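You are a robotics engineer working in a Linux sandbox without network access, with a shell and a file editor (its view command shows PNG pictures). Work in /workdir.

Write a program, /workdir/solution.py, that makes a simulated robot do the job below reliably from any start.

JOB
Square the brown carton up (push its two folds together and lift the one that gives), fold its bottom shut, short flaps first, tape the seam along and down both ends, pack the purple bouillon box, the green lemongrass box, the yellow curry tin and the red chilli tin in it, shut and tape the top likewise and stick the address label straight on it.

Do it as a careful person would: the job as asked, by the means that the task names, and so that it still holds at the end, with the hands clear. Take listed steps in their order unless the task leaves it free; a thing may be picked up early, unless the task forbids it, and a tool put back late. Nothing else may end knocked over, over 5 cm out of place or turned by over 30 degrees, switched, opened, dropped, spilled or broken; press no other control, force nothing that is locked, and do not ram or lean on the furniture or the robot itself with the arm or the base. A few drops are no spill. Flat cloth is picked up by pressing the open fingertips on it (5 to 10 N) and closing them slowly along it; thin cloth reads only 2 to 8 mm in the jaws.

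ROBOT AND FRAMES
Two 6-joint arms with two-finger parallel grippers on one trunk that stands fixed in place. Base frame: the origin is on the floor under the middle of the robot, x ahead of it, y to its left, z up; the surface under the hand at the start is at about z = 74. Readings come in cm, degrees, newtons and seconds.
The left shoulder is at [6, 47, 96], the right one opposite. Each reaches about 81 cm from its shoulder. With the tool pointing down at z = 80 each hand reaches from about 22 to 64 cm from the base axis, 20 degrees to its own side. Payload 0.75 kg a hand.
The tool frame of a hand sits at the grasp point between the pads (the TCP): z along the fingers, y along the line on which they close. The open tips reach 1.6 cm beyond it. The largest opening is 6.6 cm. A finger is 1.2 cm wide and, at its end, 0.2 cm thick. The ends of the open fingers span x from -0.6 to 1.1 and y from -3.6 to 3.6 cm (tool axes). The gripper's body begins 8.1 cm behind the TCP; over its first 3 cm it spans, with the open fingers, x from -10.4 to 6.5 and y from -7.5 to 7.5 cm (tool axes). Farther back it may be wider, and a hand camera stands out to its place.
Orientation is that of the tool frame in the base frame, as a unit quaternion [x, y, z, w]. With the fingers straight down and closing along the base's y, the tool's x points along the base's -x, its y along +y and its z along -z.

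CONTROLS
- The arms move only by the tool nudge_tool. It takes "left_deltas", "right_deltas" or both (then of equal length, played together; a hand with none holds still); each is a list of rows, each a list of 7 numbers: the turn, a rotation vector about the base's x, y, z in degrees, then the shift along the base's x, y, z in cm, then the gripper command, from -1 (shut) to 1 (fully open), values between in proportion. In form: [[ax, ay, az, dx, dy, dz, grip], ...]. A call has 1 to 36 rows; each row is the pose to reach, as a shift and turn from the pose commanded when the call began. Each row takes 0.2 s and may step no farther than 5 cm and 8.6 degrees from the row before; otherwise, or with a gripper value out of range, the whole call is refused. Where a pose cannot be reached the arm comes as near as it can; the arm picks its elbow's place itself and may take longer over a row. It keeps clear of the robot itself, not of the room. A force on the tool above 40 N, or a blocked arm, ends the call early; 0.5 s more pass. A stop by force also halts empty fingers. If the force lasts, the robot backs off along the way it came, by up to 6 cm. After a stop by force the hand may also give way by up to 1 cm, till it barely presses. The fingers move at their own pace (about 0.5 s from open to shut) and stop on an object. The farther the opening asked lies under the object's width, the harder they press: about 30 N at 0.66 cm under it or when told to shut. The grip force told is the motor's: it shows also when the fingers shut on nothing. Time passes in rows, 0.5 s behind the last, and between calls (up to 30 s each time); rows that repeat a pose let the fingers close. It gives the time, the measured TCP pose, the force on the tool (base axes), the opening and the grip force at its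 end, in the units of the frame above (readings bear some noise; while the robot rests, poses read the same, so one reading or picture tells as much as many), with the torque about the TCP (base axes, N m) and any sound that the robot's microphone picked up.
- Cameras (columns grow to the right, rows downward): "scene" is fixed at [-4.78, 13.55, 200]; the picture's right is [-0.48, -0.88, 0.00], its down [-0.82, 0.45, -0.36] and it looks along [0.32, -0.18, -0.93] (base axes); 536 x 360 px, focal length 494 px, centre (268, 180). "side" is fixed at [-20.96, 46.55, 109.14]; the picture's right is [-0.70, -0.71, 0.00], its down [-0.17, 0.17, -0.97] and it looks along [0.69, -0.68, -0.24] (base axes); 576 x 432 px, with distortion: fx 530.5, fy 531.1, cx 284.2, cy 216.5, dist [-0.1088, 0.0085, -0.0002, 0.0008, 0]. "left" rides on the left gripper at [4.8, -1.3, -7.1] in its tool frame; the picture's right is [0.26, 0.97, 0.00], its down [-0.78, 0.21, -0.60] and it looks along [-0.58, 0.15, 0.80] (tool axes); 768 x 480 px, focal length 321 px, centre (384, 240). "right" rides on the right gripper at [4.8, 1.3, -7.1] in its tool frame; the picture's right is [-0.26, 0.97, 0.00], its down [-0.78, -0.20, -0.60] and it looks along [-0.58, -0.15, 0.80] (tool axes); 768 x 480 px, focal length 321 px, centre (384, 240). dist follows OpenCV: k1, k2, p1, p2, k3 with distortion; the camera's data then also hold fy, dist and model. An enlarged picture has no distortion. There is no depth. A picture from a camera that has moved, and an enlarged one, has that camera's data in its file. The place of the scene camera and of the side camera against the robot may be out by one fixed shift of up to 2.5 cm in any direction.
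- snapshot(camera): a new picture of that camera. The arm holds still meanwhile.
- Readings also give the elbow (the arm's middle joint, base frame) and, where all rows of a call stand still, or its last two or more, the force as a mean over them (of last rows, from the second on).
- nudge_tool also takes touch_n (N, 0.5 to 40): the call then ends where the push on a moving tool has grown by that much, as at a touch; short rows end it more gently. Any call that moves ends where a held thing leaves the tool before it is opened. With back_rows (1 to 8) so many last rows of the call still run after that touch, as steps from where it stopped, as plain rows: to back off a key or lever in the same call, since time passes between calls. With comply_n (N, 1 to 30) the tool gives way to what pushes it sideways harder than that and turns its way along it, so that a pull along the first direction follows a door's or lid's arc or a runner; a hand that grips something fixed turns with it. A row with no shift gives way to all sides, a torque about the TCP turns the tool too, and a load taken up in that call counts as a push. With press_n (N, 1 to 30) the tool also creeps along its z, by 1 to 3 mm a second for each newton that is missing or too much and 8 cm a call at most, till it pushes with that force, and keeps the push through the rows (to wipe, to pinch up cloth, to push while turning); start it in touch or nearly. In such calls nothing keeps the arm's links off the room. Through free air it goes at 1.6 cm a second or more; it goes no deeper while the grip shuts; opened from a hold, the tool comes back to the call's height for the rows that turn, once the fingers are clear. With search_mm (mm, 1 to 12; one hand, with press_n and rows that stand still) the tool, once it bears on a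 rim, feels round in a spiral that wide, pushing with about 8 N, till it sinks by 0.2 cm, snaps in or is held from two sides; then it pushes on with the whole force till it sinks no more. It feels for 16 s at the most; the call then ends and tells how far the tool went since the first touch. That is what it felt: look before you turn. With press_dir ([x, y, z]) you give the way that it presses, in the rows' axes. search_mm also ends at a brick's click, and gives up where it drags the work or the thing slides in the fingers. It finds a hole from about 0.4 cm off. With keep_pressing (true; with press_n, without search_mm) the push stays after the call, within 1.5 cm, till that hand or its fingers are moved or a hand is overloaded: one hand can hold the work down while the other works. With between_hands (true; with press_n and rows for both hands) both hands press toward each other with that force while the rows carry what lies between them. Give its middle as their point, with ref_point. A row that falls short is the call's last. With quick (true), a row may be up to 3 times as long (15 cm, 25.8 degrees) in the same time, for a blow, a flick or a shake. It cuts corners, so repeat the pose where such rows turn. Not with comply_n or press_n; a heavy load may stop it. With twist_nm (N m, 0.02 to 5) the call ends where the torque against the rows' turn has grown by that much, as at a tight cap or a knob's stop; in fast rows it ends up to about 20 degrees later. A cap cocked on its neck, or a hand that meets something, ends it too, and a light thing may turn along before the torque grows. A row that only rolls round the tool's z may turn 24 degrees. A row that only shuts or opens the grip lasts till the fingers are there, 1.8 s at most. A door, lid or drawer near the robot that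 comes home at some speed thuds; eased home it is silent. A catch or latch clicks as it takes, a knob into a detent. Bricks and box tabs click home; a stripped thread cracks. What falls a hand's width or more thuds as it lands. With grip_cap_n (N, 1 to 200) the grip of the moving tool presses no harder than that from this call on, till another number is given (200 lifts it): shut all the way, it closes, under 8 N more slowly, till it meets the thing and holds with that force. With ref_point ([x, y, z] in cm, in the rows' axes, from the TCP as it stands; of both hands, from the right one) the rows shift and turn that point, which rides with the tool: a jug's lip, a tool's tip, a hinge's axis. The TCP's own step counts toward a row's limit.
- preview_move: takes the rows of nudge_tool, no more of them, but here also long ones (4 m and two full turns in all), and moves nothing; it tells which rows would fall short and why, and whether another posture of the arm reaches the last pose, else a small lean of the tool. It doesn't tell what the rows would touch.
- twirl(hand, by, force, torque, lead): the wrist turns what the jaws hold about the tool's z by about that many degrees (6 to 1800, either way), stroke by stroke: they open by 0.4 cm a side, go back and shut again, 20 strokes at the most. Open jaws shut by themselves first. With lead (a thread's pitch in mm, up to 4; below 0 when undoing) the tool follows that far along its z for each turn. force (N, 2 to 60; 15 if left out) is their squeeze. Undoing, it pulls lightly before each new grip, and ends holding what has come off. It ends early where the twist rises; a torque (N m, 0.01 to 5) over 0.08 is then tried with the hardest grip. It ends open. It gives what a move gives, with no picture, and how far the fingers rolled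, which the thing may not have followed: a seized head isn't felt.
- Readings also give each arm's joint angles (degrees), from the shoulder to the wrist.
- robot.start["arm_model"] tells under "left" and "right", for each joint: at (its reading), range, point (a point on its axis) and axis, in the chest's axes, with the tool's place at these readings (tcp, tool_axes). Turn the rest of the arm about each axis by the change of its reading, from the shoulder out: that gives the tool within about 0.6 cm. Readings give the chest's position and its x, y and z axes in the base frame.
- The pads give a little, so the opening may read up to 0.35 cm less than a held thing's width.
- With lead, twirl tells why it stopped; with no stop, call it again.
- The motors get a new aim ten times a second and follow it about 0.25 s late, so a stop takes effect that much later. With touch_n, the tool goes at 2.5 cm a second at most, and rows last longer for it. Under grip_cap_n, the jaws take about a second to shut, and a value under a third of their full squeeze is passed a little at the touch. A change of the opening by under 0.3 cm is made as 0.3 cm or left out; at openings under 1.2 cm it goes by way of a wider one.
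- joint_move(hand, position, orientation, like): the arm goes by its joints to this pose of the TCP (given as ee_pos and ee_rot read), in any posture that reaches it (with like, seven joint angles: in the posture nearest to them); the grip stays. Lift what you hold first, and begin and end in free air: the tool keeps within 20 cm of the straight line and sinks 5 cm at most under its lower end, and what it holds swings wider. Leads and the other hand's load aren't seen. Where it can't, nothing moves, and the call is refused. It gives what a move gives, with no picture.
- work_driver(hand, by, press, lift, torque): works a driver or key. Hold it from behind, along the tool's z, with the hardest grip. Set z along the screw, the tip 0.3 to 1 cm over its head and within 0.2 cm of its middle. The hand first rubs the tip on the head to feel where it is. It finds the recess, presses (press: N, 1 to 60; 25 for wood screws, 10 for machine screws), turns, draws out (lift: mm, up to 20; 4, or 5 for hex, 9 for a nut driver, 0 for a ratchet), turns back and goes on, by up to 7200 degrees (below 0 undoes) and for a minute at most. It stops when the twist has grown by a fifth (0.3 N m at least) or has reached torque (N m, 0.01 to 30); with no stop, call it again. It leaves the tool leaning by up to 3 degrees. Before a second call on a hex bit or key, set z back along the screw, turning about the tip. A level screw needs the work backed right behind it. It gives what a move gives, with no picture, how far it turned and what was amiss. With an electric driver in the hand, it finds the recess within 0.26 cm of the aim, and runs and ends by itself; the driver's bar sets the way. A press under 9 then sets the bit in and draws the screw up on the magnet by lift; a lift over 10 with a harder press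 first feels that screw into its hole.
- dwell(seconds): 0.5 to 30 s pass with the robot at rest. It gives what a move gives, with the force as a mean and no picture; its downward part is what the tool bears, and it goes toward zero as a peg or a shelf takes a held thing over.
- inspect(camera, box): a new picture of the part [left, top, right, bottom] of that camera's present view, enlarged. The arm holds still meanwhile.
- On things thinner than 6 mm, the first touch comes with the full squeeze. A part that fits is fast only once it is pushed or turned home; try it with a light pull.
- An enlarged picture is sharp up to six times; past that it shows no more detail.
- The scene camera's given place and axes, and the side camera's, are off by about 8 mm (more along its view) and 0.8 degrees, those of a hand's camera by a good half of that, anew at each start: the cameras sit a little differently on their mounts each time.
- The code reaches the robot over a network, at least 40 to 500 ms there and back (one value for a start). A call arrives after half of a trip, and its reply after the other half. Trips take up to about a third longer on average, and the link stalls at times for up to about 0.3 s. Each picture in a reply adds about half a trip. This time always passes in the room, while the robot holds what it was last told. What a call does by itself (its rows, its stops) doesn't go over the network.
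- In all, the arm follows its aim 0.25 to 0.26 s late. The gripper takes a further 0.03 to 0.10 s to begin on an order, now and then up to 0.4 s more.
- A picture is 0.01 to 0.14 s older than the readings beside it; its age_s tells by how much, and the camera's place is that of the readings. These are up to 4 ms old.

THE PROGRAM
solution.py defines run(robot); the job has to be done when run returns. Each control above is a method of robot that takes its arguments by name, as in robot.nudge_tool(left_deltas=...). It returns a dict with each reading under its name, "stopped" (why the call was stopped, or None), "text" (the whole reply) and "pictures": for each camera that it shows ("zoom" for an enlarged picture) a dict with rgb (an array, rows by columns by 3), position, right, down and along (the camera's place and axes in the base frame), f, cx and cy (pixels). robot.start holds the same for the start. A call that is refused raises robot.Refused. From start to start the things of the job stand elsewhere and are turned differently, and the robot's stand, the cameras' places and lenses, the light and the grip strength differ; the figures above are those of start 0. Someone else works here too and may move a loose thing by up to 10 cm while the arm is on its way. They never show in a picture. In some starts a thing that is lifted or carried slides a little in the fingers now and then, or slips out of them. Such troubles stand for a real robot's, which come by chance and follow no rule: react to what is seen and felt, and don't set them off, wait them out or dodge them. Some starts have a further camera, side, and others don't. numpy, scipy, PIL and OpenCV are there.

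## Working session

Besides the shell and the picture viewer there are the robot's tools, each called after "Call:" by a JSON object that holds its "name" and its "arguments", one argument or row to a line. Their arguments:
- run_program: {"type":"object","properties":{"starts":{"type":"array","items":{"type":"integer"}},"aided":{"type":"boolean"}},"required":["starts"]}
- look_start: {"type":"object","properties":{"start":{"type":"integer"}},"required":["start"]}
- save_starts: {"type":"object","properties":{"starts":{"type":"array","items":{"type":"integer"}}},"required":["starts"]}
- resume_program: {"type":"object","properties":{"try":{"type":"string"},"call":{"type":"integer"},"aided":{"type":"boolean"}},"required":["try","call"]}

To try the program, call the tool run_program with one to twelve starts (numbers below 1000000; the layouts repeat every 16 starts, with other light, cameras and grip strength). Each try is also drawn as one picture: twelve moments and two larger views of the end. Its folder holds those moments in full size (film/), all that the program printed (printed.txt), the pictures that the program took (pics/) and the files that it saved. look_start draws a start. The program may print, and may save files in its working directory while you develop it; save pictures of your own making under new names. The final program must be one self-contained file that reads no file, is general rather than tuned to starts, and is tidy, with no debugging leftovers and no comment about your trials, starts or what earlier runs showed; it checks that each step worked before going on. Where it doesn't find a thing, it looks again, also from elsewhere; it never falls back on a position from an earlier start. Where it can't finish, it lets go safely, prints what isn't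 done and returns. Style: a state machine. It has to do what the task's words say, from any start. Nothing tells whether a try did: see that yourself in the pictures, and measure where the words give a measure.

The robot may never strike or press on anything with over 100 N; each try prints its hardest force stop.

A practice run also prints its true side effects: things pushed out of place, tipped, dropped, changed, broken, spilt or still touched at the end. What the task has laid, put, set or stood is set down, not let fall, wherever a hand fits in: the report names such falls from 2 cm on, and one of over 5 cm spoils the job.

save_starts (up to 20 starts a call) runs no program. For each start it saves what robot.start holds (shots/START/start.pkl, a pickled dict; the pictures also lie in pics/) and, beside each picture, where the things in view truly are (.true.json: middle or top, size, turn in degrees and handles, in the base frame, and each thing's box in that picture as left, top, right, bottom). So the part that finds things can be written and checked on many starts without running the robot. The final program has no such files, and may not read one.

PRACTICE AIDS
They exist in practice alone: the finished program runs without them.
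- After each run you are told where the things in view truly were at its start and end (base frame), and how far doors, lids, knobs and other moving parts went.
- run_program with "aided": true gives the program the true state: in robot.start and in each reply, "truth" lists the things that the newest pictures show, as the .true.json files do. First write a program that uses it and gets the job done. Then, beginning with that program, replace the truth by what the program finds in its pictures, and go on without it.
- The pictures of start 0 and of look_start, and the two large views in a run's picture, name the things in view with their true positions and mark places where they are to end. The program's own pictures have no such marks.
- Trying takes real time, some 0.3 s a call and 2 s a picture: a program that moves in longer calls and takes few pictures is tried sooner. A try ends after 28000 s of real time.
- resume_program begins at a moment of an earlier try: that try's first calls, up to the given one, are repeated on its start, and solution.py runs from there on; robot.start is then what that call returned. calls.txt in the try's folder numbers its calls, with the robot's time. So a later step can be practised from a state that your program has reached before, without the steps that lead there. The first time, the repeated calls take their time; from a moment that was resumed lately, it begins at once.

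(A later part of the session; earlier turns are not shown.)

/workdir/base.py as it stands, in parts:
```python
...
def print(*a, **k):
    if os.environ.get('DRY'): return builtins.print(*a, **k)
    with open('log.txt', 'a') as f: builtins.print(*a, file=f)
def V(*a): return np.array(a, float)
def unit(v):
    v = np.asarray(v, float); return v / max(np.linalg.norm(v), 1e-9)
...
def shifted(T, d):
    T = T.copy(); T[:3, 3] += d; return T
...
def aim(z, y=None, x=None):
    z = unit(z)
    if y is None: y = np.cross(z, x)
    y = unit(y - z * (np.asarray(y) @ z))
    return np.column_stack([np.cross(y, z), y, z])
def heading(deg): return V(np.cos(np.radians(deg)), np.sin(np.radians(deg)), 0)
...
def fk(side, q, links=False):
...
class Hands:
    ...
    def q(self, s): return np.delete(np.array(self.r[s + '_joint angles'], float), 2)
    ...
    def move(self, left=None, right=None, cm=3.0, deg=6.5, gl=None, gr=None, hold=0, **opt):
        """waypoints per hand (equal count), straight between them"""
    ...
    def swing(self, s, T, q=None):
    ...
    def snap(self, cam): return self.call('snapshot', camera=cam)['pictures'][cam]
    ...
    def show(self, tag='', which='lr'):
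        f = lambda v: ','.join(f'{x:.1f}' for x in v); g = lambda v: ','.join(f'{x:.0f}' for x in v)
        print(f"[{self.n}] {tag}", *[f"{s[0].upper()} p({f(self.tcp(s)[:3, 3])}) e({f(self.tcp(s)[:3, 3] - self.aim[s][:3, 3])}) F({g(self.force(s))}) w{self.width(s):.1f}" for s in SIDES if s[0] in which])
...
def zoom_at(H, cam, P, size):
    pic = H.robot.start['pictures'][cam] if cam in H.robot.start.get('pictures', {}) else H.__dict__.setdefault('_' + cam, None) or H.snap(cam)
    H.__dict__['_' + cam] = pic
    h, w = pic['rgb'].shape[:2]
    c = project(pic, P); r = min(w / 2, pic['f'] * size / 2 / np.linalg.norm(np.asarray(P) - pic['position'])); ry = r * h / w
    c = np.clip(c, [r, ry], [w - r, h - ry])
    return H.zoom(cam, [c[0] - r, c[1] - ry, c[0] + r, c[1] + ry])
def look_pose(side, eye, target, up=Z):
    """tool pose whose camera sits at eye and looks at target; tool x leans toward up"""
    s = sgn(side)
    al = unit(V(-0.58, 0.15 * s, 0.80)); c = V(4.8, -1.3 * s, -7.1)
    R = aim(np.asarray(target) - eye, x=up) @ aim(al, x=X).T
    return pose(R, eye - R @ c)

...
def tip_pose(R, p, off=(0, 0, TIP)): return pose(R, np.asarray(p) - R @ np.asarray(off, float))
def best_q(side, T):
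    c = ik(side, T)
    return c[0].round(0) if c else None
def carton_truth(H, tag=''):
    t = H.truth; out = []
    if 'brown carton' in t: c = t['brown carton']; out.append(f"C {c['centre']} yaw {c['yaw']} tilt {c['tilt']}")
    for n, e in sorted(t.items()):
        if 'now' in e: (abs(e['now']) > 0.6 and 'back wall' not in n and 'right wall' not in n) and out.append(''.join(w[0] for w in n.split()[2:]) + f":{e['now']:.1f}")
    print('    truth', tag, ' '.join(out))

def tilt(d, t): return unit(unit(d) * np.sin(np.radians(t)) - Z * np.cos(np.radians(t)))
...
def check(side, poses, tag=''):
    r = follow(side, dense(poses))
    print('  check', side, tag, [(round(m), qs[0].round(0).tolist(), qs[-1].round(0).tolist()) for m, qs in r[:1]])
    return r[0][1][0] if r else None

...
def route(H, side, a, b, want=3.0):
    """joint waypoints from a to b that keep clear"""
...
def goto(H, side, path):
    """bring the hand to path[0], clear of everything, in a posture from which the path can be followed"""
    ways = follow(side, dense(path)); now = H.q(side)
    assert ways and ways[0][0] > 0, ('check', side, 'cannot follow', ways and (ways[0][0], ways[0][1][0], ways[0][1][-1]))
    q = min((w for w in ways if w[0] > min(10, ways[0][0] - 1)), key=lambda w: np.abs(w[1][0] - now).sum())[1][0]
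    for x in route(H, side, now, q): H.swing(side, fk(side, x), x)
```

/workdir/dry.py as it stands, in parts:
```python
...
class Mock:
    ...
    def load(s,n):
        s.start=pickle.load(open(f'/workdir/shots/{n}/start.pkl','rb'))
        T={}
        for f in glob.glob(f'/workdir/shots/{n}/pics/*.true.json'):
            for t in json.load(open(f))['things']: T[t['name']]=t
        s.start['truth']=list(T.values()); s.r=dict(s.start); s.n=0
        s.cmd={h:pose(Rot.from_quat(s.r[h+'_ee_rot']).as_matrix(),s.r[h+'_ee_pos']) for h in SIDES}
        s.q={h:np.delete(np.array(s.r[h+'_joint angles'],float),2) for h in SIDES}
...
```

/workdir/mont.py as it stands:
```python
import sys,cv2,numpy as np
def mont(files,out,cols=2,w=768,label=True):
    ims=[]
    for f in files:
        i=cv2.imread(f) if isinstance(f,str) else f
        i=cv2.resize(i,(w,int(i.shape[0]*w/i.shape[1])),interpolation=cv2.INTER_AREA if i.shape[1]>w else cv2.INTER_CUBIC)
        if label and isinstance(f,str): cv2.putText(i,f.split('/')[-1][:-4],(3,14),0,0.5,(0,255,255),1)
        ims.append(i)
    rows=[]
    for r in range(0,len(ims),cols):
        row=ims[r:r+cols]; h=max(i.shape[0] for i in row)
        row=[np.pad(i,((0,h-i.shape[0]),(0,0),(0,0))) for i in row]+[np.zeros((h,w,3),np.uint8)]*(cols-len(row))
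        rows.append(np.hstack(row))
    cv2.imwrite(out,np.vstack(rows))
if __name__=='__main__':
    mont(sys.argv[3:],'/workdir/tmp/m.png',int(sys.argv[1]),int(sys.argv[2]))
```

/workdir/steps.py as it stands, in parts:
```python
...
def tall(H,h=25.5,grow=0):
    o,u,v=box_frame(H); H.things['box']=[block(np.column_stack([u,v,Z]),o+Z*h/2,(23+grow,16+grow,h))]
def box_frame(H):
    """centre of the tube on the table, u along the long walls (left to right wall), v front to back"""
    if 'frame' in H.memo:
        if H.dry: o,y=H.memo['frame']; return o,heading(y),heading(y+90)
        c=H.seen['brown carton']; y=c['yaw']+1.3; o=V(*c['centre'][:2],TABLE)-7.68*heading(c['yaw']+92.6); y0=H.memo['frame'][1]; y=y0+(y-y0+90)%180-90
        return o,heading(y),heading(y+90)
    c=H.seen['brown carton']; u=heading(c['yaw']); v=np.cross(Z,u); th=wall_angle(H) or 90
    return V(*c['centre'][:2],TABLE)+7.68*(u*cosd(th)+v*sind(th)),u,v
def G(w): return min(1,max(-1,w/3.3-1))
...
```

Call:
{"name": "resume_program", "arguments": {
  "try": "070_start24",
  "call": 153,
  "aided": true
}}

```text
start 24: the program crashed; ended at 345 s after 30 calls; force stops 1, the hardest at 40 N; side effects: none; picture: runs/071_start24/film.png
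truly, at the start (base frame, cm): brown carton middle [43.1, -2.4, 74.2], turned -76.0 degrees; purple bouillon box middle [36.5, 14.4, 75.6], turned 177.0 degrees; brown carton inside top [38.8, -3.4, 81.8], turned -76.0 degrees; green lemongrass box middle [39.8, 23.9, 75.7], turned 159.0 degrees; yellow curry tin middle [52.4, 16.5, 75.9], turned -108.0 degrees; red chilli tin middle [52.5, 27.1, 75.8], turned 156.0 degrees; address label middle [62.8, 21.5, 81.5], turned -105.0 degrees; brown carton left bottom flap middle [34.1, -1.0, 74.8], turned to 0.0 degrees (shut 90.0, open 0.0); brown carton front bottom flap middle [34.5, -4.5, 74.2], turned to 0.0 degrees (shut 90.0, open 0.0); brown carton back bottom flap middle [38.0, -19.0, 75.1], turned to 0.0 degrees (shut 90.0, open 0.0); brown carton left wall middle [42.3, 1.0, 74.8], turned to 2.0 degrees (shut 90.0, open 0.0); brown carton back wall middle [46.6, -17.0, 75.1], turned to 178.0 degrees (shut 90.0, open 0.0); brown carton right bottom flap middle [39.2, -22.4, 74.4], turned to -0.0 degrees (shut 90.0, open 0.0); brown carton right wall middle [47.5, -20.4, 74.4], turned to 2.0 degrees (shut 90.0, open 0.0); brown carton left top flap middle [50.6, 3.0, 74.8], turned to 0.0 degrees (shut 90.0, open 0.0); brown carton front top flap middle [51.8, -0.3, 74.2], turned to 0.0 degrees (shut 90.0, open 0.0)
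truly, at the end (base frame, cm): brown carton middle [47.3, -7.3, 79.2], turned -41.0 degrees; purple bouillon box middle [36.5, 14.4, 75.6], turned 177.0 degrees; brown carton inside top [42.2, -13.1, 74.8], turned -41.0 degrees; green lemongrass box middle [39.8, 23.9, 75.7], turned 159.0 degrees; yellow curry tin middle [52.4, 16.5, 75.9], turned -108.0 degrees; red chilli tin middle [52.5, 27.1, 75.8], turned 156.0 degrees; address label middle [62.8, 21.5, 81.5], turned -105.0 degrees; brown carton back top flap middle [36.9, -20.2, 87.9], turned to -19.1 degrees (shut 90.0, open 0.0); brown carton right top flap middle [50.9, -20.6, 87.7], turned to 1.0 degrees (shut 90.0, open 0.0); blue toothpick holder middle [36.2, 43.5, 76.9], turned -90.0 degrees; brown carton back wall middle [37.7, -19.3, 79.2], turned to 92.6 degrees (shut 90.0, open 0.0); black pepper shaker middle [43.4, 46.5, 76.8], turned -90.0 degrees; small sherry glass middle [36.2, 50.5, 76.8], turned -90.0 degrees; brown carton right wall middle [50.9, -20.6, 79.2], turned to 87.4 degrees (shut 90.0, open 0.0); wooden leg middle [46.1, -53.2, 78.0], turned -90.0 degrees; brown carton left top flap middle [34.0, -6.0, 87.7], turned to -0.1 degrees (shut 90.0, open 0.0)
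truly, parts that move: brown carton left bottom flap turns from 90 (shut) to 0 (open) degrees: 0 at the start, 0 to 90 on the way, 89.9 at the end; brown carton front bottom flap turns from 90 (shut) to 0 (open) degrees: 0 at the start, 0 to 90.2 on the way, 90.2 at the end; brown carton back bottom flap turns from 90 (shut) to 0 (open) degrees: 0 at the start, 0 to 90.3 on the way, 90.2 at the end; brown carton left wall turns from 90 (shut) to 0 (open) degrees: 2 at the start, 2 to 87.5 on the way, 87.4 at the end; brown carton back wall turns from 90 (shut) to 0 (open) degrees: 178 at the start, 92.5 to 178 on the way, 92.6 at the end; brown carton right bottom flap turns from 90 (shut) to 0 (open) degrees: -0 at the start, -0 to 91 on the way, 90 at the end; brown carton right wall turns from 90 (shut) to 0 (open) degrees: 2 at the start, 2 to 87.5 on the way, 87.4 at the end; brown carton left top flap turns from 90 (shut) to 0 (open) degrees: 0 at the start, -0.1 to 0 on the way, -0.1 at the end
Traceback (most recent call last):
  File "solution.py", line 7, in run
    n='purple bouillon box'; stage(H,n,pose(turn(Z,10),V(31,4.5,74))); pack(H,n,-4.6,1,0,2.2)
                                                                       ~~~~^^^^^^^^^^^^^^^^^^
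  File "/workdir/steps.py", line 235, in pack
    print('check',n,len(ok)); path=min(ok,key=lambda p:np.linalg.norm(p[1][:3,3]-20*p[1][:3,2]-shoulder('right'))+abs(ik('right',p[1])[0][5]-40)/20)
                                   ~~~^^^^^^^^^^^^^^^^^^^^^^^^^^^^^^^^^^^^^^^^^^^^^^^^^^^^^^^^^^^^^^^^^^^^^^^^^^^^^^^^^^^^^^^^^^^^^^^^^^^^^^^^^^^^^^
ValueError: min() iterable argument is empty
```

```bash
cd /workdir && cat runs/071_start24/log.txt | cut -c1-330; cut -c1-120 runs/071_start24/calls.txt | tail -32
```

```text
check (-1, 30)
[21] pinch L p(39.3,12.6,87.3) e(0.0,0.1,-0.1) F(4,-2,-4) w6.6 R p(34.8,-4.9,90.8) e(-0.2,-0.3,-0.3) F(-4,-4,4) w0.2
    truth  C [50.3, -8.1, 79.2] yaw -119.0 tilt 90 bbf:90.3 btf:-0.7 ftf:4.6 lw:87.4 rbf:90.0 rtf:1.0
    truth slid C [47.4, -7.2, 79.2] yaw -42.0 tilt 90 bbf:90.3 btf:-1.4 ftf:4.6 lw:87.4 rbf:90.0 rtf:1.0
(array([ 42.53, -13.13,  74.  ]), array([ 0.76, -0.65,  0.  ]), array([0.65, 0.76, 0.  ]))
[29] pinch L p(42.7,-3.4,90.6) e(-0.2,-0.1,-0.4) F(-3,5,0) w0.2 R p(40.5,-22.0,91.2) e(-0.2,0.3,0.0) F(-4,-2,3) w0.2
[30] flared L p(45.4,0.0,89.0) e(-1.6,-1.4,-0.0) F(-0,-4,3) w0.2 R p(37.5,-25.0,89.4) e(-0.2,0.5,0.2) F(1,4,7) w0.2
    truth  C [47.3, -7.0, 79.5] yaw -42.0 tilt 91 bbf:90.2 btf:-43.9 fbf:90.2 ftf:-44.5 lw:87.4 rtf:1.0
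    truth rest C [47.3, -7.3, 79.2] yaw -41.0 tilt 90 bbf:90.2 btf:-19.1 fbf:90.2 ftf:-18.9 lw:87.4 rtf:1.0
  ! 39 stopped in row 5 (left hand): the force on the tool passed its limit at 40 N (the readings are from after the stop); the commanded pose is now the measured one []
[40] took purple bouillon box L p(36.8,13.9,79.0) e(0.1,-0.2,0.2) F(2,-0,-4) w2.2
{'name': 'purple bouillon box', 'centre': [36.5, 14.4, 75.6], 'size': [9.8, 5.0, 3.2], 'yaw': 177.0, 'tilt': 0, 'foot_top_z': [74.0, 77.2]}
check purple bouillon box 0
152 289.9 s snapshot
153 292.9 s nudge_tool
154 294.3 s joint_move
155 297.6 s joint_move
156 299.3 s joint_move
157 301.4 s joint_move
158 303.2 s nudge_tool
159 304.4 s nudge_tool
160 304.6 s snapshot
161 308.8 s nudge_tool
162 309.0 s snapshot
163 311.9 s joint_move
164 313.4 s joint_move
165 315.1 s joint_move
166 316.9 s nudge_tool
167 318.1 s nudge_tool
168 321.7 s nudge_tool
169 321.9 s snapshot
170 324.1 s nudge_tool
171 326.3 s nudge_tool
172 327.7 s nudge_tool
173 328.0 s snapshot
174 330.0 s nudge_tool
175 331.5 s joint_move
176 332.6 s joint_move
177 334.3 s nudge_tool
178 336.1 s nudge_tool
179 337.4 s nudge_tool
180 340.0 s nudge_tool
181 341.2 s nudge_tool
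182 344.4 s nudge_tool
183 344.7 s snapshot
```

View /workdir/runs/071_start24/film.png

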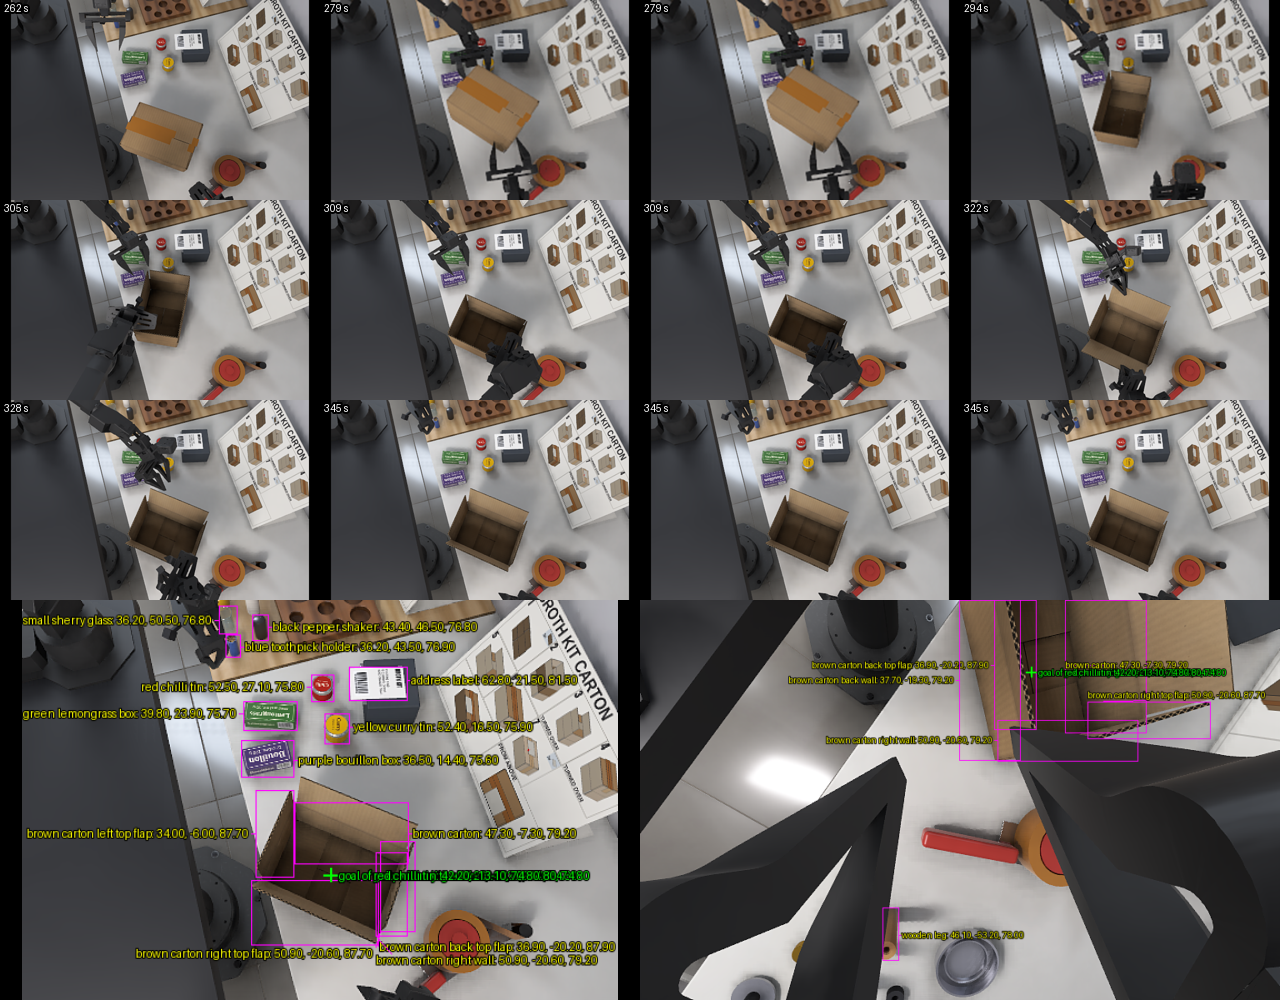

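```bash
cd /workdir
python3 - <<'E'
import json,glob
for f in glob.glob('/workdir/shots/8/pics/*scene*.true.json'):
    d=json.load(open(f)); print([k for k in d])
    for t in d['things']:
        if 'label' in t['name'] or 'feed' in t['name'] or 'goal' in t['name']: print(t)
    print({k:v for k,v in d.items() if k!='things'})
E
cat > solution.py <<'E'
import sys; sys.path.insert(0,'/workdir')
from steps import *
def run(robot):
    H=Hands(robot); tall(H,18.5); H.snap('scene'); g=H.truth['address label']; c=V(*g['centre']); a=heading(g['yaw']+90); b=np.cross(Z,a); E=c-a*5.7
    zoom_at(H,'scene',c,22)
    P=lambda s,pitch,x: tip_pose(aim(tilt(a,90-pitch),x=b*x),E+a*s)
    T=look_pose('left',E+b*13-a*3+Z*2.5,E+a*2); print('check',best_q('left',T))
    for x in (1,-1): check('left',[shifted(P(-4,25,x),Z*5),P(-4,25,x),P(1.2,25,x)],x)
    T=look_pose('left',E-a*13+b*8+Z*6,E+a*2); goto(H,'left',[T]); H.snap('left')
E
python3 dry.py 8@$(grep '^139 ' runs/069_start24/calls.txt | cut -d' ' -f2)
```

```text
['time_s', 'things']
{'name': 'address label', 'centre': [62.8, 21.5, 81.5], 'size': [7.6, 11.4, 0.0], 'yaw': -105.0, 'tilt': 0, 'foot_top_z': [81.4, 81.6], 'box': [173, 102, 202, 143]}
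{'time_s': 0.0}
check [  2.  73.  73. 120. 100.  37.]
  check left 1 [(31, [32.0, 24.0, 124.0, 28.0, -35.0, -106.0], [30.0, 37.0, 111.0, 24.0, -35.0, -104.0])]
  check left -1 [(31, [32.0, 24.0, 124.0, 28.0, -35.0, 74.0], [30.0, 37.0, 111.0, 24.0, -35.0, 76.0])]
dry ok
```

```bash
cd /workdir && cat > solution.py <<'E'
import sys; sys.path.insert(0,'/workdir')
from steps import *
def lab(H,tag): H.snap('scene'); H.show(tag,'l'); print('   ',H.truth.get('address label'))
def run(robot):
    H=Hands(robot); tall(H,18.5); H.snap('scene'); g=H.truth['address label']; c=V(*g['centre']); a=heading(g['yaw']+90); b=np.cross(Z,a); E=c-a*5.7
    zoom_at(H,'scene',c,22)
    P=lambda s,pitch=25,x=1: tip_pose(aim(tilt(a,90-pitch),x=b*x),E+a*s)
    H.move(gl=1); T=look_pose('left',E-a*13+b*8+Z*7,E+a*2); goto(H,'left',[T]); H.snap('left')
    goto(H,'left',[shifted(P(-4),Z*3),P(-4),P(1.2)]); H.move(left=P(-3),gl=G(3.5),hold=1); H.snap('left')
    H.move(left=P(1.3),cm=1,hold=1); H.snap('left'); H.move(gl=-1,hold=1,free=False); H.snap('left'); lab(H,'shut')
    H.move(left=shifted(P(-2),Z*1.5),cm=0.7,hold=1,free=False); lab(H,'pull')
    H.move(left=shifted(P(-6),Z*6),cm=1,hold=1,free=False); lab(H,'pull'); H.snap('left')
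    H.move(left=shifted(P(-8),Z*15),cm=2,hold=1,free=False); lab(H,'up'); H.snap('left'); zoom_at(H,'scene',E-a*3+Z*15,25)
E
python3 dry.py 8@$(grep '^139 ' runs/069_start24/calls.txt | cut -d' ' -f2)
```

```text
dry ok
```

Call:
{"name": "resume_program", "arguments": {
  "try": "069_start24",
  "call": 139,
  "aided": true
}}

```text
start 24: the program crashed; ended at 266 s after 5 calls; force stops 0; side effects: none; picture: runs/072_start24/film.png
truly, at the start (base frame, cm): brown carton middle [43.1, -2.4, 74.2], turned -76.0 degrees; purple bouillon box middle [36.5, 14.4, 75.6], turned 177.0 degrees; brown carton inside top [38.8, -3.4, 81.8], turned -76.0 degrees; green lemongrass box middle [39.8, 23.9, 75.7], turned 159.0 degrees; yellow curry tin middle [52.4, 16.5, 75.9], turned -108.0 degrees; red chilli tin middle [52.5, 27.1, 75.8], turned 156.0 degrees; address label middle [62.8, 21.5, 81.5], turned -105.0 degrees; brown carton left bottom flap middle [34.1, -1.0, 74.8], turned to 0.0 degrees (shut 90.0, open 0.0); brown carton front bottom flap middle [34.5, -4.5, 74.2], turned to 0.0 degrees (shut 90.0, open 0.0); brown carton back bottom flap middle [38.0, -19.0, 75.1], turned to 0.0 degrees (shut 90.0, open 0.0); brown carton left wall middle [42.3, 1.0, 74.8], turned to 2.0 degrees (shut 90.0, open 0.0); brown carton back wall middle [46.6, -17.0, 75.1], turned to 178.0 degrees (shut 90.0, open 0.0); brown carton right bottom flap middle [39.2, -22.4, 74.4], turned to -0.0 degrees (shut 90.0, open 0.0); brown carton right wall middle [47.5, -20.4, 74.4], turned to 2.0 degrees (shut 90.0, open 0.0); brown carton left top flap middle [50.6, 3.0, 74.8], turned to 0.0 degrees (shut 90.0, open 0.0); brown carton front top flap middle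 [51.8, -0.3, 74.2], turned to 0.0 degrees (shut 90.0, open 0.0)
truly, at the end (base frame, cm): brown carton middle [35.0, -20.8, 86.6], turned -37.0 degrees; purple bouillon box middle [36.5, 14.4, 75.6], turned 177.0 degrees; brown carton inside top [39.7, -14.7, 91.1], turned -37.0 degrees; green lemongrass box middle [39.8, 23.9, 75.7], turned 159.0 degrees; yellow curry tin middle [52.4, 16.5, 75.9], turned -108.0 degrees; red chilli tin middle [52.5, 27.1, 75.8], turned 156.0 degrees; address label middle [62.8, 21.5, 81.5], turned -105.0 degrees; wooden leg middle [46.1, -53.2, 78.0], turned -90.0 degrees; red tape gun middle [56.7, -33.9, 76.9], turned 21.0 degrees; brown carton right wall middle [48.9, -21.6, 86.6], turned to 87.5 degrees (shut 90.0, open 0.0); thumb nut middle [39.1, -51.3, 74.6], turned -90.0 degrees; brown carton right bottom flap middle [45.9, -19.2, 91.3], turned to 91.0 degrees (shut 90.0, open 0.0); brown carton right top flap middle [48.8, -21.6, 78.1], turned to 1.0 degrees (shut 90.0, open 0.0); wooden leg middle [46.1, -58.8, 78.0], turned -90.0 degrees; steel drip dish middle [59.6, -53.5, 75.0], turned -90.0 degrees; brown carton front bottom flap middle [37.3, -17.8, 91.7], turned to 90.2 degrees (shut 90.0, open 0.0)
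truly, parts that move: brown carton left bottom flap turns from 90 (shut) to 0 (open) degrees: 0 at the start, 0 to 0 on the way, 0 at the end; brown carton front bottom flap turns from 90 (shut) to 0 (open) degrees: 0 at the start, 0 to 90.2 on the way, 90.2 at the end; brown carton back bottom flap turns from 90 (shut) to 0 (open) degrees: 0 at the start, 0 to 0 on the way, 0 at the end; brown carton left wall turns from 90 (shut) to 0 (open) degrees: 2 at the start, 2 to 2 on the way, 2 at the end; brown carton back wall turns from 90 (shut) to 0 (open) degrees: 178 at the start, 178 to 178 on the way, 178 at the end; brown carton right bottom flap turns from 90 (shut) to 0 (open) degrees: -0 at the start, -0 to 91 on the way, 91 at the end; brown carton right wall turns from 90 (shut) to 0 (open) degrees: 2 at the start, 2 to 87.5 on the way, 87.5 at the end; brown carton left top flap turns from 90 (shut) to 0 (open) degrees: 0 at the start, 0 to 0 on the way, 0 at the end
Traceback (most recent call last):
  File "solution.py", line 8, in run
    H.move(gl=1); T=look_pose('left',E-a*13+b*8+Z*7,E+a*2); goto(H,'left',[T]); H.snap('left')
                                                            ~~~~^^^^^^^^^^^^^^
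  File "/workdir/base.py", line 385, in goto
    for x in route(H, side, now, q): H.swing(side, fk(side, x), x)
                                     ~~~~~~~^^^^^^^^^^^^^^^^^^^^^^
  File "/workdir/base.py", line 184, in swing
    r = self.call('joint_move', hand=s, position=[float(v) for v in T[:3, 3]], orientation=[float(v) for v in Rot.from_matrix(T[:3, :3]).as_quat()], **k)
  File "/workdir/base.py", line 118, in call
    self.n += 1; r = self.take(getattr(self.robot, name)(**k)); self.keep()
                               ~~~~~~~~~~~~~~~~~~~~~~~~~^^^^^
Refused: it found no way there; nothing moved
```

```bash
cd /workdir && python3 - <<'E'
s=open('base.py').read()
s=s.replace("""    for x in route(H, side, now, q): H.swing(side, fk(side, x), x)""","""    for x in route(H, side, now, q): glide(H, side, x)
def glide(H, side, q, depth=2):
    now = H.q(side)
    try: H.swing(side, fk(side, q), q)
    except H.robot.Refused:
        print('  ! refused', now.round(0), q.round(0))
        if not depth: raise
        glide(H, side, (now + q) / 2, depth - 1); glide(H, side, q, depth - 1)""")
open('base.py','w').write(s)
E
cat runs/072_start24/calls.txt | tail -6
```

```text
138 262.4 s inspect
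139 263.6 s nudge_tool
140 264.0 s snapshot
141 264.4 s snapshot
142 264.8 s inspect
143 265.9 s nudge_tool
```

Call:
{"name": "resume_program", "arguments": {
  "try": "069_start24",
  "call": 139,
  "aided": true
}}

```text
start 24: the program ran to its end; ended at 292 s after 27 calls; force stops 0; side effects: kit label is still touched; picture: runs/073_start24/film.png
truly, at the start (base frame, cm): brown carton middle [43.1, -2.4, 74.2], turned -76.0 degrees; purple bouillon box middle [36.5, 14.4, 75.6], turned 177.0 degrees; brown carton inside top [38.8, -3.4, 81.8], turned -76.0 degrees; green lemongrass box middle [39.8, 23.9, 75.7], turned 159.0 degrees; yellow curry tin middle [52.4, 16.5, 75.9], turned -108.0 degrees; red chilli tin middle [52.5, 27.1, 75.8], turned 156.0 degrees; address label middle [62.8, 21.5, 81.5], turned -105.0 degrees; brown carton left bottom flap middle [34.1, -1.0, 74.8], turned to 0.0 degrees (shut 90.0, open 0.0); brown carton front bottom flap middle [34.5, -4.5, 74.2], turned to 0.0 degrees (shut 90.0, open 0.0); brown carton back bottom flap middle [38.0, -19.0, 75.1], turned to 0.0 degrees (shut 90.0, open 0.0); brown carton left wall middle [42.3, 1.0, 74.8], turned to 2.0 degrees (shut 90.0, open 0.0); brown carton back wall middle [46.6, -17.0, 75.1], turned to 178.0 degrees (shut 90.0, open 0.0); brown carton right bottom flap middle [39.2, -22.4, 74.4], turned to -0.0 degrees (shut 90.0, open 0.0); brown carton right wall middle [47.5, -20.4, 74.4], turned to 2.0 degrees (shut 90.0, open 0.0); brown carton left top flap middle [50.6, 3.0, 74.8], turned to 0.0 degrees (shut 90.0, open 0.0); brown carton front top flap middle [51.8, -0.3, 74.2], turned to 0.0 degrees (shut 90.0, open 0.0)
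truly, at the end (base frame, cm): brown carton middle [35.0, -20.8, 86.6], turned -37.0 degrees; purple bouillon box middle [36.5, 14.4, 75.6], turned 177.0 degrees; brown carton inside top [39.7, -14.7, 91.1], turned -37.0 degrees; green lemongrass box middle [43.0, 33.9, 75.7], turned 149.0 degrees; yellow curry tin middle [52.4, 16.5, 75.9], turned -108.0 degrees; red chilli tin middle [52.5, 27.1, 75.8], turned 156.0 degrees; address label middle [52.9, 24.2, 94.0], turned -104.0 degrees; wooden leg middle [46.1, -53.2, 78.0], turned -90.0 degrees; red tape gun middle [56.7, -33.9, 76.9], turned 21.0 degrees; brown carton right wall middle [48.9, -21.6, 86.6], turned to 87.5 degrees (shut 90.0, open 0.0); brown carton right bottom flap middle [45.9, -19.2, 91.3], turned to 91.0 degrees (shut 90.0, open 0.0); thumb nut middle [39.1, -51.3, 74.6], turned -90.0 degrees; brown carton right top flap middle [48.8, -21.6, 78.1], turned to 1.0 degrees (shut 90.0, open 0.0); wooden leg middle [46.1, -58.8, 78.0], turned -90.0 degrees; steel drip dish middle [59.6, -53.5, 75.0], turned -90.0 degrees; brown carton front bottom flap middle [37.3, -17.8, 91.7], turned to 90.2 degrees (shut 90.0, open 0.0)
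truly, parts that move: brown carton left bottom flap turns from 90 (shut) to 0 (open) degrees: 0 at the start, 0 to 0 on the way, 0 at the end; brown carton front bottom flap turns from 90 (shut) to 0 (open) degrees: 0 at the start, 0 to 90.2 on the way, 90.2 at the end; brown carton back bottom flap turns from 90 (shut) to 0 (open) degrees: 0 at the start, 0 to 0 on the way, 0 at the end; brown carton left wall turns from 90 (shut) to 0 (open) degrees: 2 at the start, 2 to 2 on the way, 2 at the end; brown carton back wall turns from 90 (shut) to 0 (open) degrees: 178 at the start, 178 to 178 on the way, 178 at the end; brown carton right bottom flap turns from 90 (shut) to 0 (open) degrees: -0 at the start, -0 to 91 on the way, 91 at the end; brown carton right wall turns from 90 (shut) to 0 (open) degrees: 2 at the start, 2 to 87.5 on the way, 87.5 at the end; brown carton left top flap turns from 90 (shut) to 0 (open) degrees: 0 at the start, 0 to 0 on the way, 0 at the end
```

```bash
cd /workdir && cat runs/073_start24/log.txt | cut -c1-200; ls runs/073_start24/pics/*.png | tail -16; python3 mont.py 3 520 $(ls runs/073_start24/pics/*zoom*.png | tail -2) $(ls runs/073_start24/pics/*left.png | tail -6) $(ls runs/073_start24/pics/*scene.png | tail -1)
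```

```text
  ! refused [  28.    0.  115.   64.   66. -100.] [ 15.  50. 121. 163.  95.   5.]
[21] shut L p(57.4,22.9,83.2) e(0.3,-0.2,1.0) F(-12,5,12) w0.0
    {'name': 'address label', 'centre': [63.0, 21.5, 82.3], 'size': [7.6, 11.4, 0.0], 'yaw': -104.0, 'tilt': 0, 'foot_top_z': [81.5, 83.0]}
[23] pull L p(54.1,24.0,83.4) e(0.1,0.1,-0.3) F(7,-3,-6) w0.0
    {'name': 'address label', 'centre': [59.7, 22.7, 82.4], 'size': [7.6, 11.4, 0.0], 'yaw': -104.0, 'tilt': 1, 'foot_top_z': [81.5, 83.3]}
[25] pull L p(50.3,24.9,88.2) e(0.2,0.0,0.0) F(6,-3,-6) w0.0
    {'name': 'address label', 'centre': [55.0, 23.8, 84.7], 'size': [7.6, 11.4, 0.0], 'yaw': -104.0, 'tilt': 39, 'foot_top_z': [81.4, 88.1]}
[28] up L p(48.2,25.5,97.4) e(0.0,0.1,0.3) F(1,-1,-5) w0.0
    {'name': 'address label', 'centre': [52.9, 24.2, 94.0], 'size': [7.6, 11.4, 0.0], 'yaw': -104.0, 'tilt': 39, 'foot_top_z': [90.6, 97.3]}
runs/073_start24/pics/179_scene.png
runs/073_start24/pics/180_scene.png
runs/073_start24/pics/181_zoom.png
runs/073_start24/pics/186_left.png
runs/073_start24/pics/191_left.png
runs/073_start24/pics/194_left.png
runs/073_start24/pics/196_left.png
runs/073_start24/pics/197_scene.png
runs/073_start24/pics/199_scene.png
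runs/073_start24/pics/201_scene.png
runs/073_start24/pics/202_left.png
runs/073_start24/pics/204_scene.png
runs/073_start24/pics/205_left.png
runs/073_start24/pics/206_zoom.png
```

View /workdir/tmp/m.png

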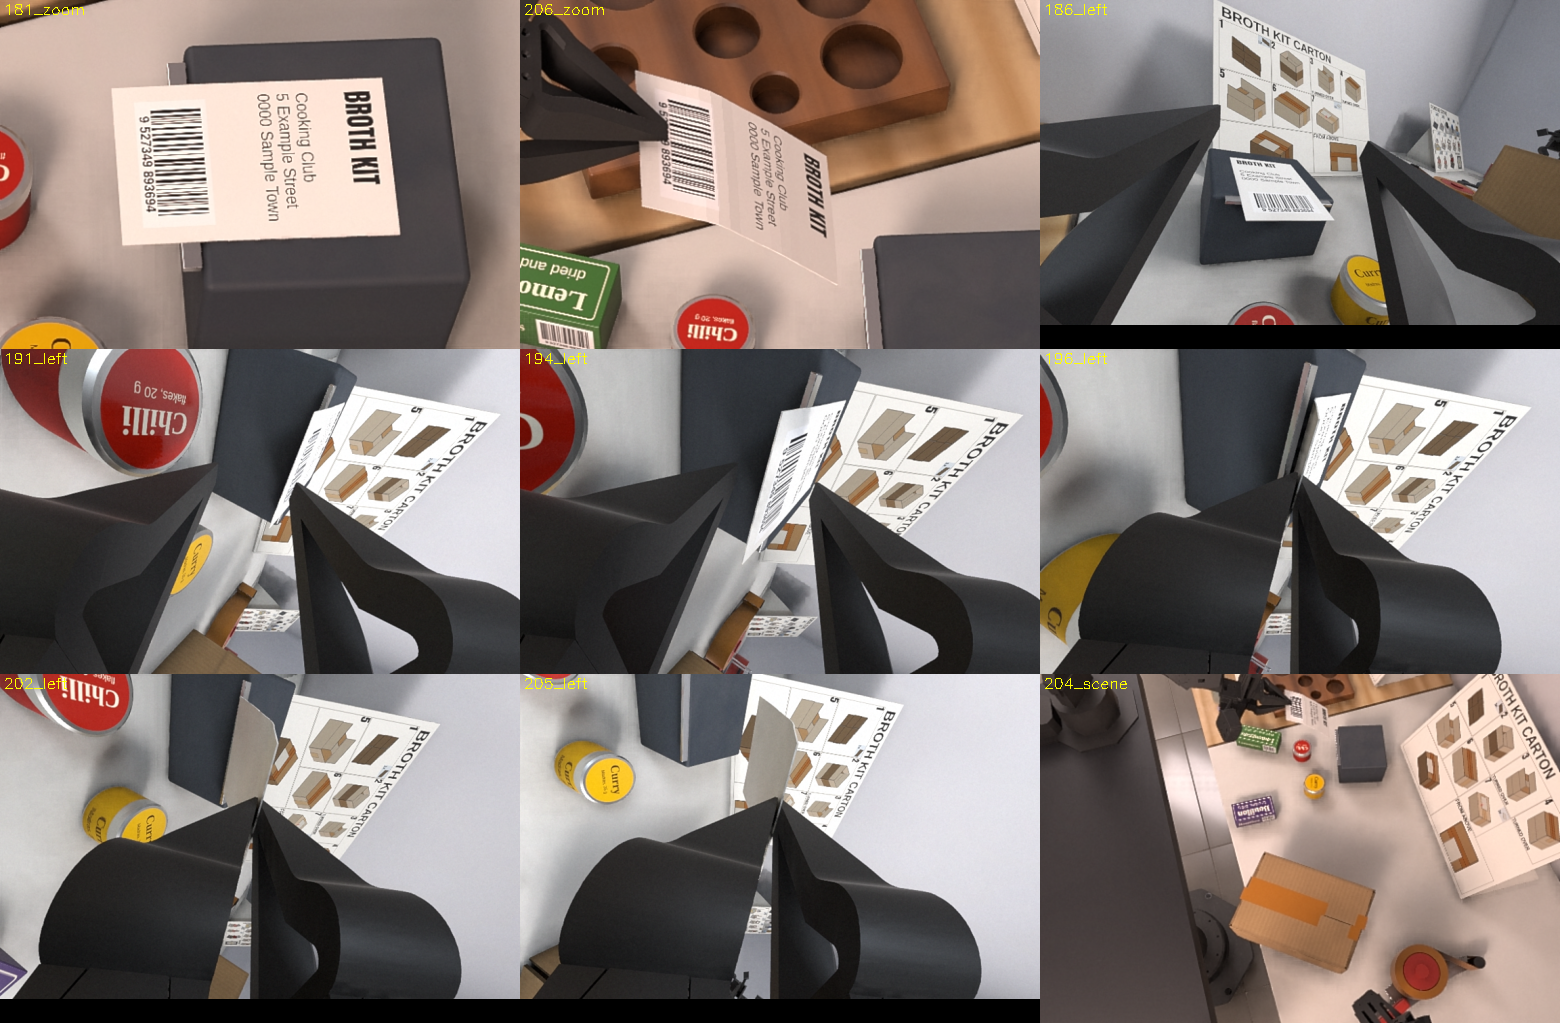

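```bash
cd /workdir && tail -5 runs/073_start24/calls.txt; cat > solution.py <<'E'
import sys; sys.path.insert(0,'/workdir')
from steps import *
def lab(H,tag):
    H.snap('scene'); H.show(tag); g=H.truth.get('address label'); o,u,v=box_frame(H)
    print('   ',g and (np.array([u,v,Z])@(V(*g['centre'])-o),g['yaw'],g['tilt'],g['foot_top_z'])); carton_truth(H)
def run(robot):
    H=Hands(robot); tall(H,18.5); H.snap('scene'); o,u,v=box_frame(H); top=o+Z*18.05+v*3
    L=lambda s,z,pitch=25: tip_pose(aim(tilt(u,90-pitch),x=v),top+u*s+Z*z)
    R=lambda s,z,t=0: tip_pose(aim(tilt(unit(v-u),25),x=-v),top+u*s+v*t+Z*z)
    path=[L(-2.5,11),L(-2.5,6.3),L(-3.5,4),L(-4.4,0.6)]
    check('left',[H.aim['left']]+path); H.move(gr=-1); goto(H,'right',[R(9,9),R(3,0),R(-4,0)])
    H.move(left=[shifted(H.aim['left'],Z*5),path[0]],hold=1); lab(H,'over'); zoom_at(H,'scene',top,30)
    H.move(left=path[1:],cm=0.8,hold=1,free=False); lab(H,'down'); H.snap('right')
    H.move(right=[R(3.8,3),R(3.8,-0.6)],cm=1.5,hold=1,free=False); lab(H,'press'); H.move(right=[R(3.8,1.5),R(0,1.5),R(0,-0.6)],cm=1.5,hold=1,free=False)
    H.move(gl=G(0.8),hold=1,free=False); H.move(left=L(-8,1.2),cm=0.5,hold=1,free=False); lab(H,'out'); H.snap('left')
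    H.move(left=L(-14,6),hold=1); H.move(right=[R(-4.5,-0.6)],cm=0.7,hold=1,free=False); H.move(right=[R(-4.5,3),R(12,10,-10)]); lab(H,'done'); zoom_at(H,'scene',top,30)
E
python3 dry.py 8@$(tail -4 runs/073_start24/calls.txt | grep nudge | cut -d' ' -f2)
```

```text
161 288.5 s snapshot
162 290.7 s nudge_tool
163 291.0 s snapshot
164 291.4 s snapshot
165 291.8 s inspect
  check left  [(19, [34.0, 3.0, 129.0, -130.0, 23.0, 51.0], [70.0, 35.0, 86.0, -93.0, 30.0, 19.0])]
  DRY call 4 left margin -20 [  69.   30.   72.  116.  -32. -195.] [ 38.41 -10.09 104.74]
  DRY call 7 left margin -18 [  70.   35.   87.   87.  -30. -161.] [36.74 -8.64 93.23]
dry ok
```

```bash
cd /workdir && sed -i "s/H.move(left=\[shifted(H.aim\['left'\],Z\*5),path\[0\]\],hold=1)/HELD['left']=box_points((-4,4),(-3,3),(2,12)); goto(H,'left',path); H.move(left=path[0],hold=1)/" solution.py && python3 dry.py 8@290.7
```

```text
  check left  [(19, [34.0, 3.0, 129.0, -130.0, 23.0, 51.0], [70.0, 35.0, 86.0, -93.0, 30.0, 19.0])]
dry ok
```

Call:
{"name": "resume_program", "arguments": {
  "try": "073_start24",
  "call": 162,
  "aided": true
}}

```text
start 24: the program ran to its end; ended at 338 s after 34 calls; force stops 0; side effects: none; picture: runs/074_start24/film.png
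truly, at the start (base frame, cm): brown carton middle [43.1, -2.4, 74.2], turned -76.0 degrees; purple bouillon box middle [36.5, 14.4, 75.6], turned 177.0 degrees; brown carton inside top [38.8, -3.4, 81.8], turned -76.0 degrees; green lemongrass box middle [39.8, 23.9, 75.7], turned 159.0 degrees; yellow curry tin middle [52.4, 16.5, 75.9], turned -108.0 degrees; red chilli tin middle [52.5, 27.1, 75.8], turned 156.0 degrees; address label middle [62.8, 21.5, 81.5], turned -105.0 degrees; brown carton left bottom flap middle [34.1, -1.0, 74.8], turned to 0.0 degrees (shut 90.0, open 0.0); brown carton front bottom flap middle [34.5, -4.5, 74.2], turned to 0.0 degrees (shut 90.0, open 0.0); brown carton back bottom flap middle [38.0, -19.0, 75.1], turned to 0.0 degrees (shut 90.0, open 0.0); brown carton left wall middle [42.3, 1.0, 74.8], turned to 2.0 degrees (shut 90.0, open 0.0); brown carton back wall middle [46.6, -17.0, 75.1], turned to 178.0 degrees (shut 90.0, open 0.0); brown carton right bottom flap middle [39.2, -22.4, 74.4], turned to -0.0 degrees (shut 90.0, open 0.0); brown carton right wall middle [47.5, -20.4, 74.4], turned to 2.0 degrees (shut 90.0, open 0.0); brown carton left top flap middle [50.6, 3.0, 74.8], turned to 0.0 degrees (shut 90.0, open 0.0); brown carton front top flap middle [51.8, -0.3, 74.2], turned to 0.0 degrees (shut 90.0, open 0.0)
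truly, at the end (base frame, cm): brown carton middle [32.4, -18.4, 86.6], turned -37.0 degrees; purple bouillon box middle [36.5, 14.4, 75.6], turned 177.0 degrees; brown carton inside top [37.0, -12.2, 91.1], turned -37.0 degrees; green lemongrass box middle [43.6, 34.6, 75.7], turned 148.0 degrees; yellow curry tin middle [52.4, 16.5, 75.9], turned -108.0 degrees; red chilli tin middle [52.5, 27.1, 75.8], turned 156.0 degrees; address label middle [39.2, -10.1, 91.9], turned -125.0 degrees; brown carton left bottom flap middle [31.2, -8.1, 91.3], turned to 90.2 degrees (shut 90.0, open 0.0); brown carton left wall middle [28.2, -5.7, 86.6], turned to 87.5 degrees (shut 90.0, open 0.0); brown carton back bottom flap middle [39.8, -9.5, 91.7], turned to 90.3 degrees (shut 90.0, open 0.0); brown carton front bottom flap middle [34.7, -15.3, 91.7], turned to 90.2 degrees (shut 90.0, open 0.0); brown carton right bottom flap middle [43.2, -16.7, 91.3], turned to 91.0 degrees (shut 90.0, open 0.0); brown carton back wall middle [42.0, -6.4, 86.6], turned to 92.5 degrees (shut 90.0, open 0.0); brown carton right wall middle [46.2, -19.0, 86.6], turned to 87.5 degrees (shut 90.0, open 0.0); brown carton left top flap middle [28.2, -5.7, 78.2], turned to -0.1 degrees (shut 90.0, open 0.0); brown carton front top flap middle [32.5, -18.2, 77.8], turned to 3.2 degrees (shut 90.0, open 0.0)
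truly, parts that move: brown carton left bottom flap turns from 90 (shut) to 0 (open) degrees: 0 at the start, 0 to 90.2 on the way, 90.2 at the end; brown carton front bottom flap turns from 90 (shut) to 0 (open) degrees: 0 at the start, 0 to 90.2 on the way, 90.2 at the end; brown carton back bottom flap turns from 90 (shut) to 0 (open) degrees: 0 at the start, 0 to 90.4 on the way, 90.3 at the end; brown carton left wall turns from 90 (shut) to 0 (open) degrees: 2 at the start, 2 to 87.5 on the way, 87.5 at the end; brown carton back wall turns from 90 (shut) to 0 (open) degrees: 178 at the start, 92.5 to 178 on the way, 92.5 at the end; brown carton right bottom flap turns from 90 (shut) to 0 (open) degrees: -0 at the start, -0 to 91 on the way, 91 at the end; brown carton right wall turns from 90 (shut) to 0 (open) degrees: 2 at the start, 2 to 87.5 on the way, 87.5 at the end; brown carton left top flap turns from 90 (shut) to 0 (open) degrees: 0 at the start, -0.1 to 0 on the way, -0.1 at the end
```

```bash
cd /workdir && cat runs/074_start24/log.txt | cut -c1-200; python3 mont.py 3 480 $(ls runs/074_start24/pics/*zoom*.png | tail -2) $(ls runs/074_start24/pics/*right.png | tail -1) $(ls runs/074_start24/pics/*left.png | tail -1) $(ls runs/074_start24/pics/*scene.png | tail -4 | head -2)
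```

```text
no saved state
  check left  [(20, [34.0, 3.0, 129.0, -131.0, 24.0, 52.0], [70.0, 35.0, 86.0, -93.0, 30.0, 19.0])]
  ! refused [  34.    3.  129.   49.  -24. -128.] [ 47.  12.  94. -28.  16. -43.]
  ! refused [  32.   -2.  117.   22.  -29. -111.] [ 69.  30.  73. -64.  32. -15.]
  ! refused [ 50.  14.  96. -15.   1. -69.] [ 69.  30.  73. -64.  32. -15.]
[17] over L p(38.2,-9.9,103.0) e(-0.1,0.0,-0.7) F(0,3,-2) w0.0 R p(48.7,-18.5,101.6) e(0.0,0.1,-0.0) F(-2,-2,-0) w0.0
    (array([ 0.78,  2.81, 25.3 ]), -126.0, 40, [95.9, 102.7])
    truth  C [35.0, -20.8, 86.6] yaw -37.0 tilt 90 bbf:90.3 btf:1.9 fbf:90.2 lbf:90.0 lw:87.5 rbf:91.0 rtf:1.0
[21] down L p(37.1,-8.9,93.8) e(0.3,-0.2,0.5) F(0,0,7) w0.0 R p(48.7,-18.5,101.6) e(0.0,0.1,-0.0) F(-2,-1,-0) w0.0
    (array([ 0.46,  3.07, 18.7 ]), -126.0, 1, [91.9, 93.5])
    truth  C [34.9, -20.7, 86.6] yaw -37.0 tilt 90 bbf:90.3 btf:1.5 fbf:90.2 lbf:90.0 lw:87.5 rbf:91.0
[24] press L p(37.3,-8.8,93.7) e(0.5,-0.0,0.4) F(-1,4,9) w0.0 R p(44.4,-15.2,93.7) e(-0.2,0.0,0.8) F(-0,-2,18) w0.0
    (array([ 0.38,  3.01, 18.7 ]), -126.0, 0, [91.8, 93.5])
    truth  C [35.1, -20.5, 86.6] yaw -37.0 tilt 90 bbf:90.3 btf:3.2 fbf:90.2 lbf:90.0 lw:87.5 rbf:91.0
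[28] out L p(34.0,-6.6,93.2) e(0.1,-0.0,-0.7) F(3,-10,-4) w0.8 R p(41.5,-12.8,93.7) e(-0.0,0.1,0.8) F(-1,-2,17) w0.0
    (array([ 0.24,  3.03, 18.1 ]), -126.0, 0, [91.8, 92.4])
    truth  C [35.3, -20.4, 86.6] yaw -37.0 tilt 90 bbf:90.3 btf:5.0 fbf:90.2 lbf:90.2 lw:87.5 rbf:91.0
[33] done L p(29.1,-3.3,98.2) e(0.0,-0.3,-0.5) F(1,-6,-3) w0.8 R p(45.1,-28.1,103.0) e(0.0,0.0,-0.5) F(-7,-2,-2) w0.0
    (array([ 0.1 ,  3.05, 17.9 ]), -125.0, 0, [91.9, 91.9])
    truth  C [32.4, -18.4, 86.6] yaw -37.0 tilt 90 bbf:90.3 fbf:90.2 ftf:3.2 lbf:90.2 lw:87.5 rbf:91.0
```

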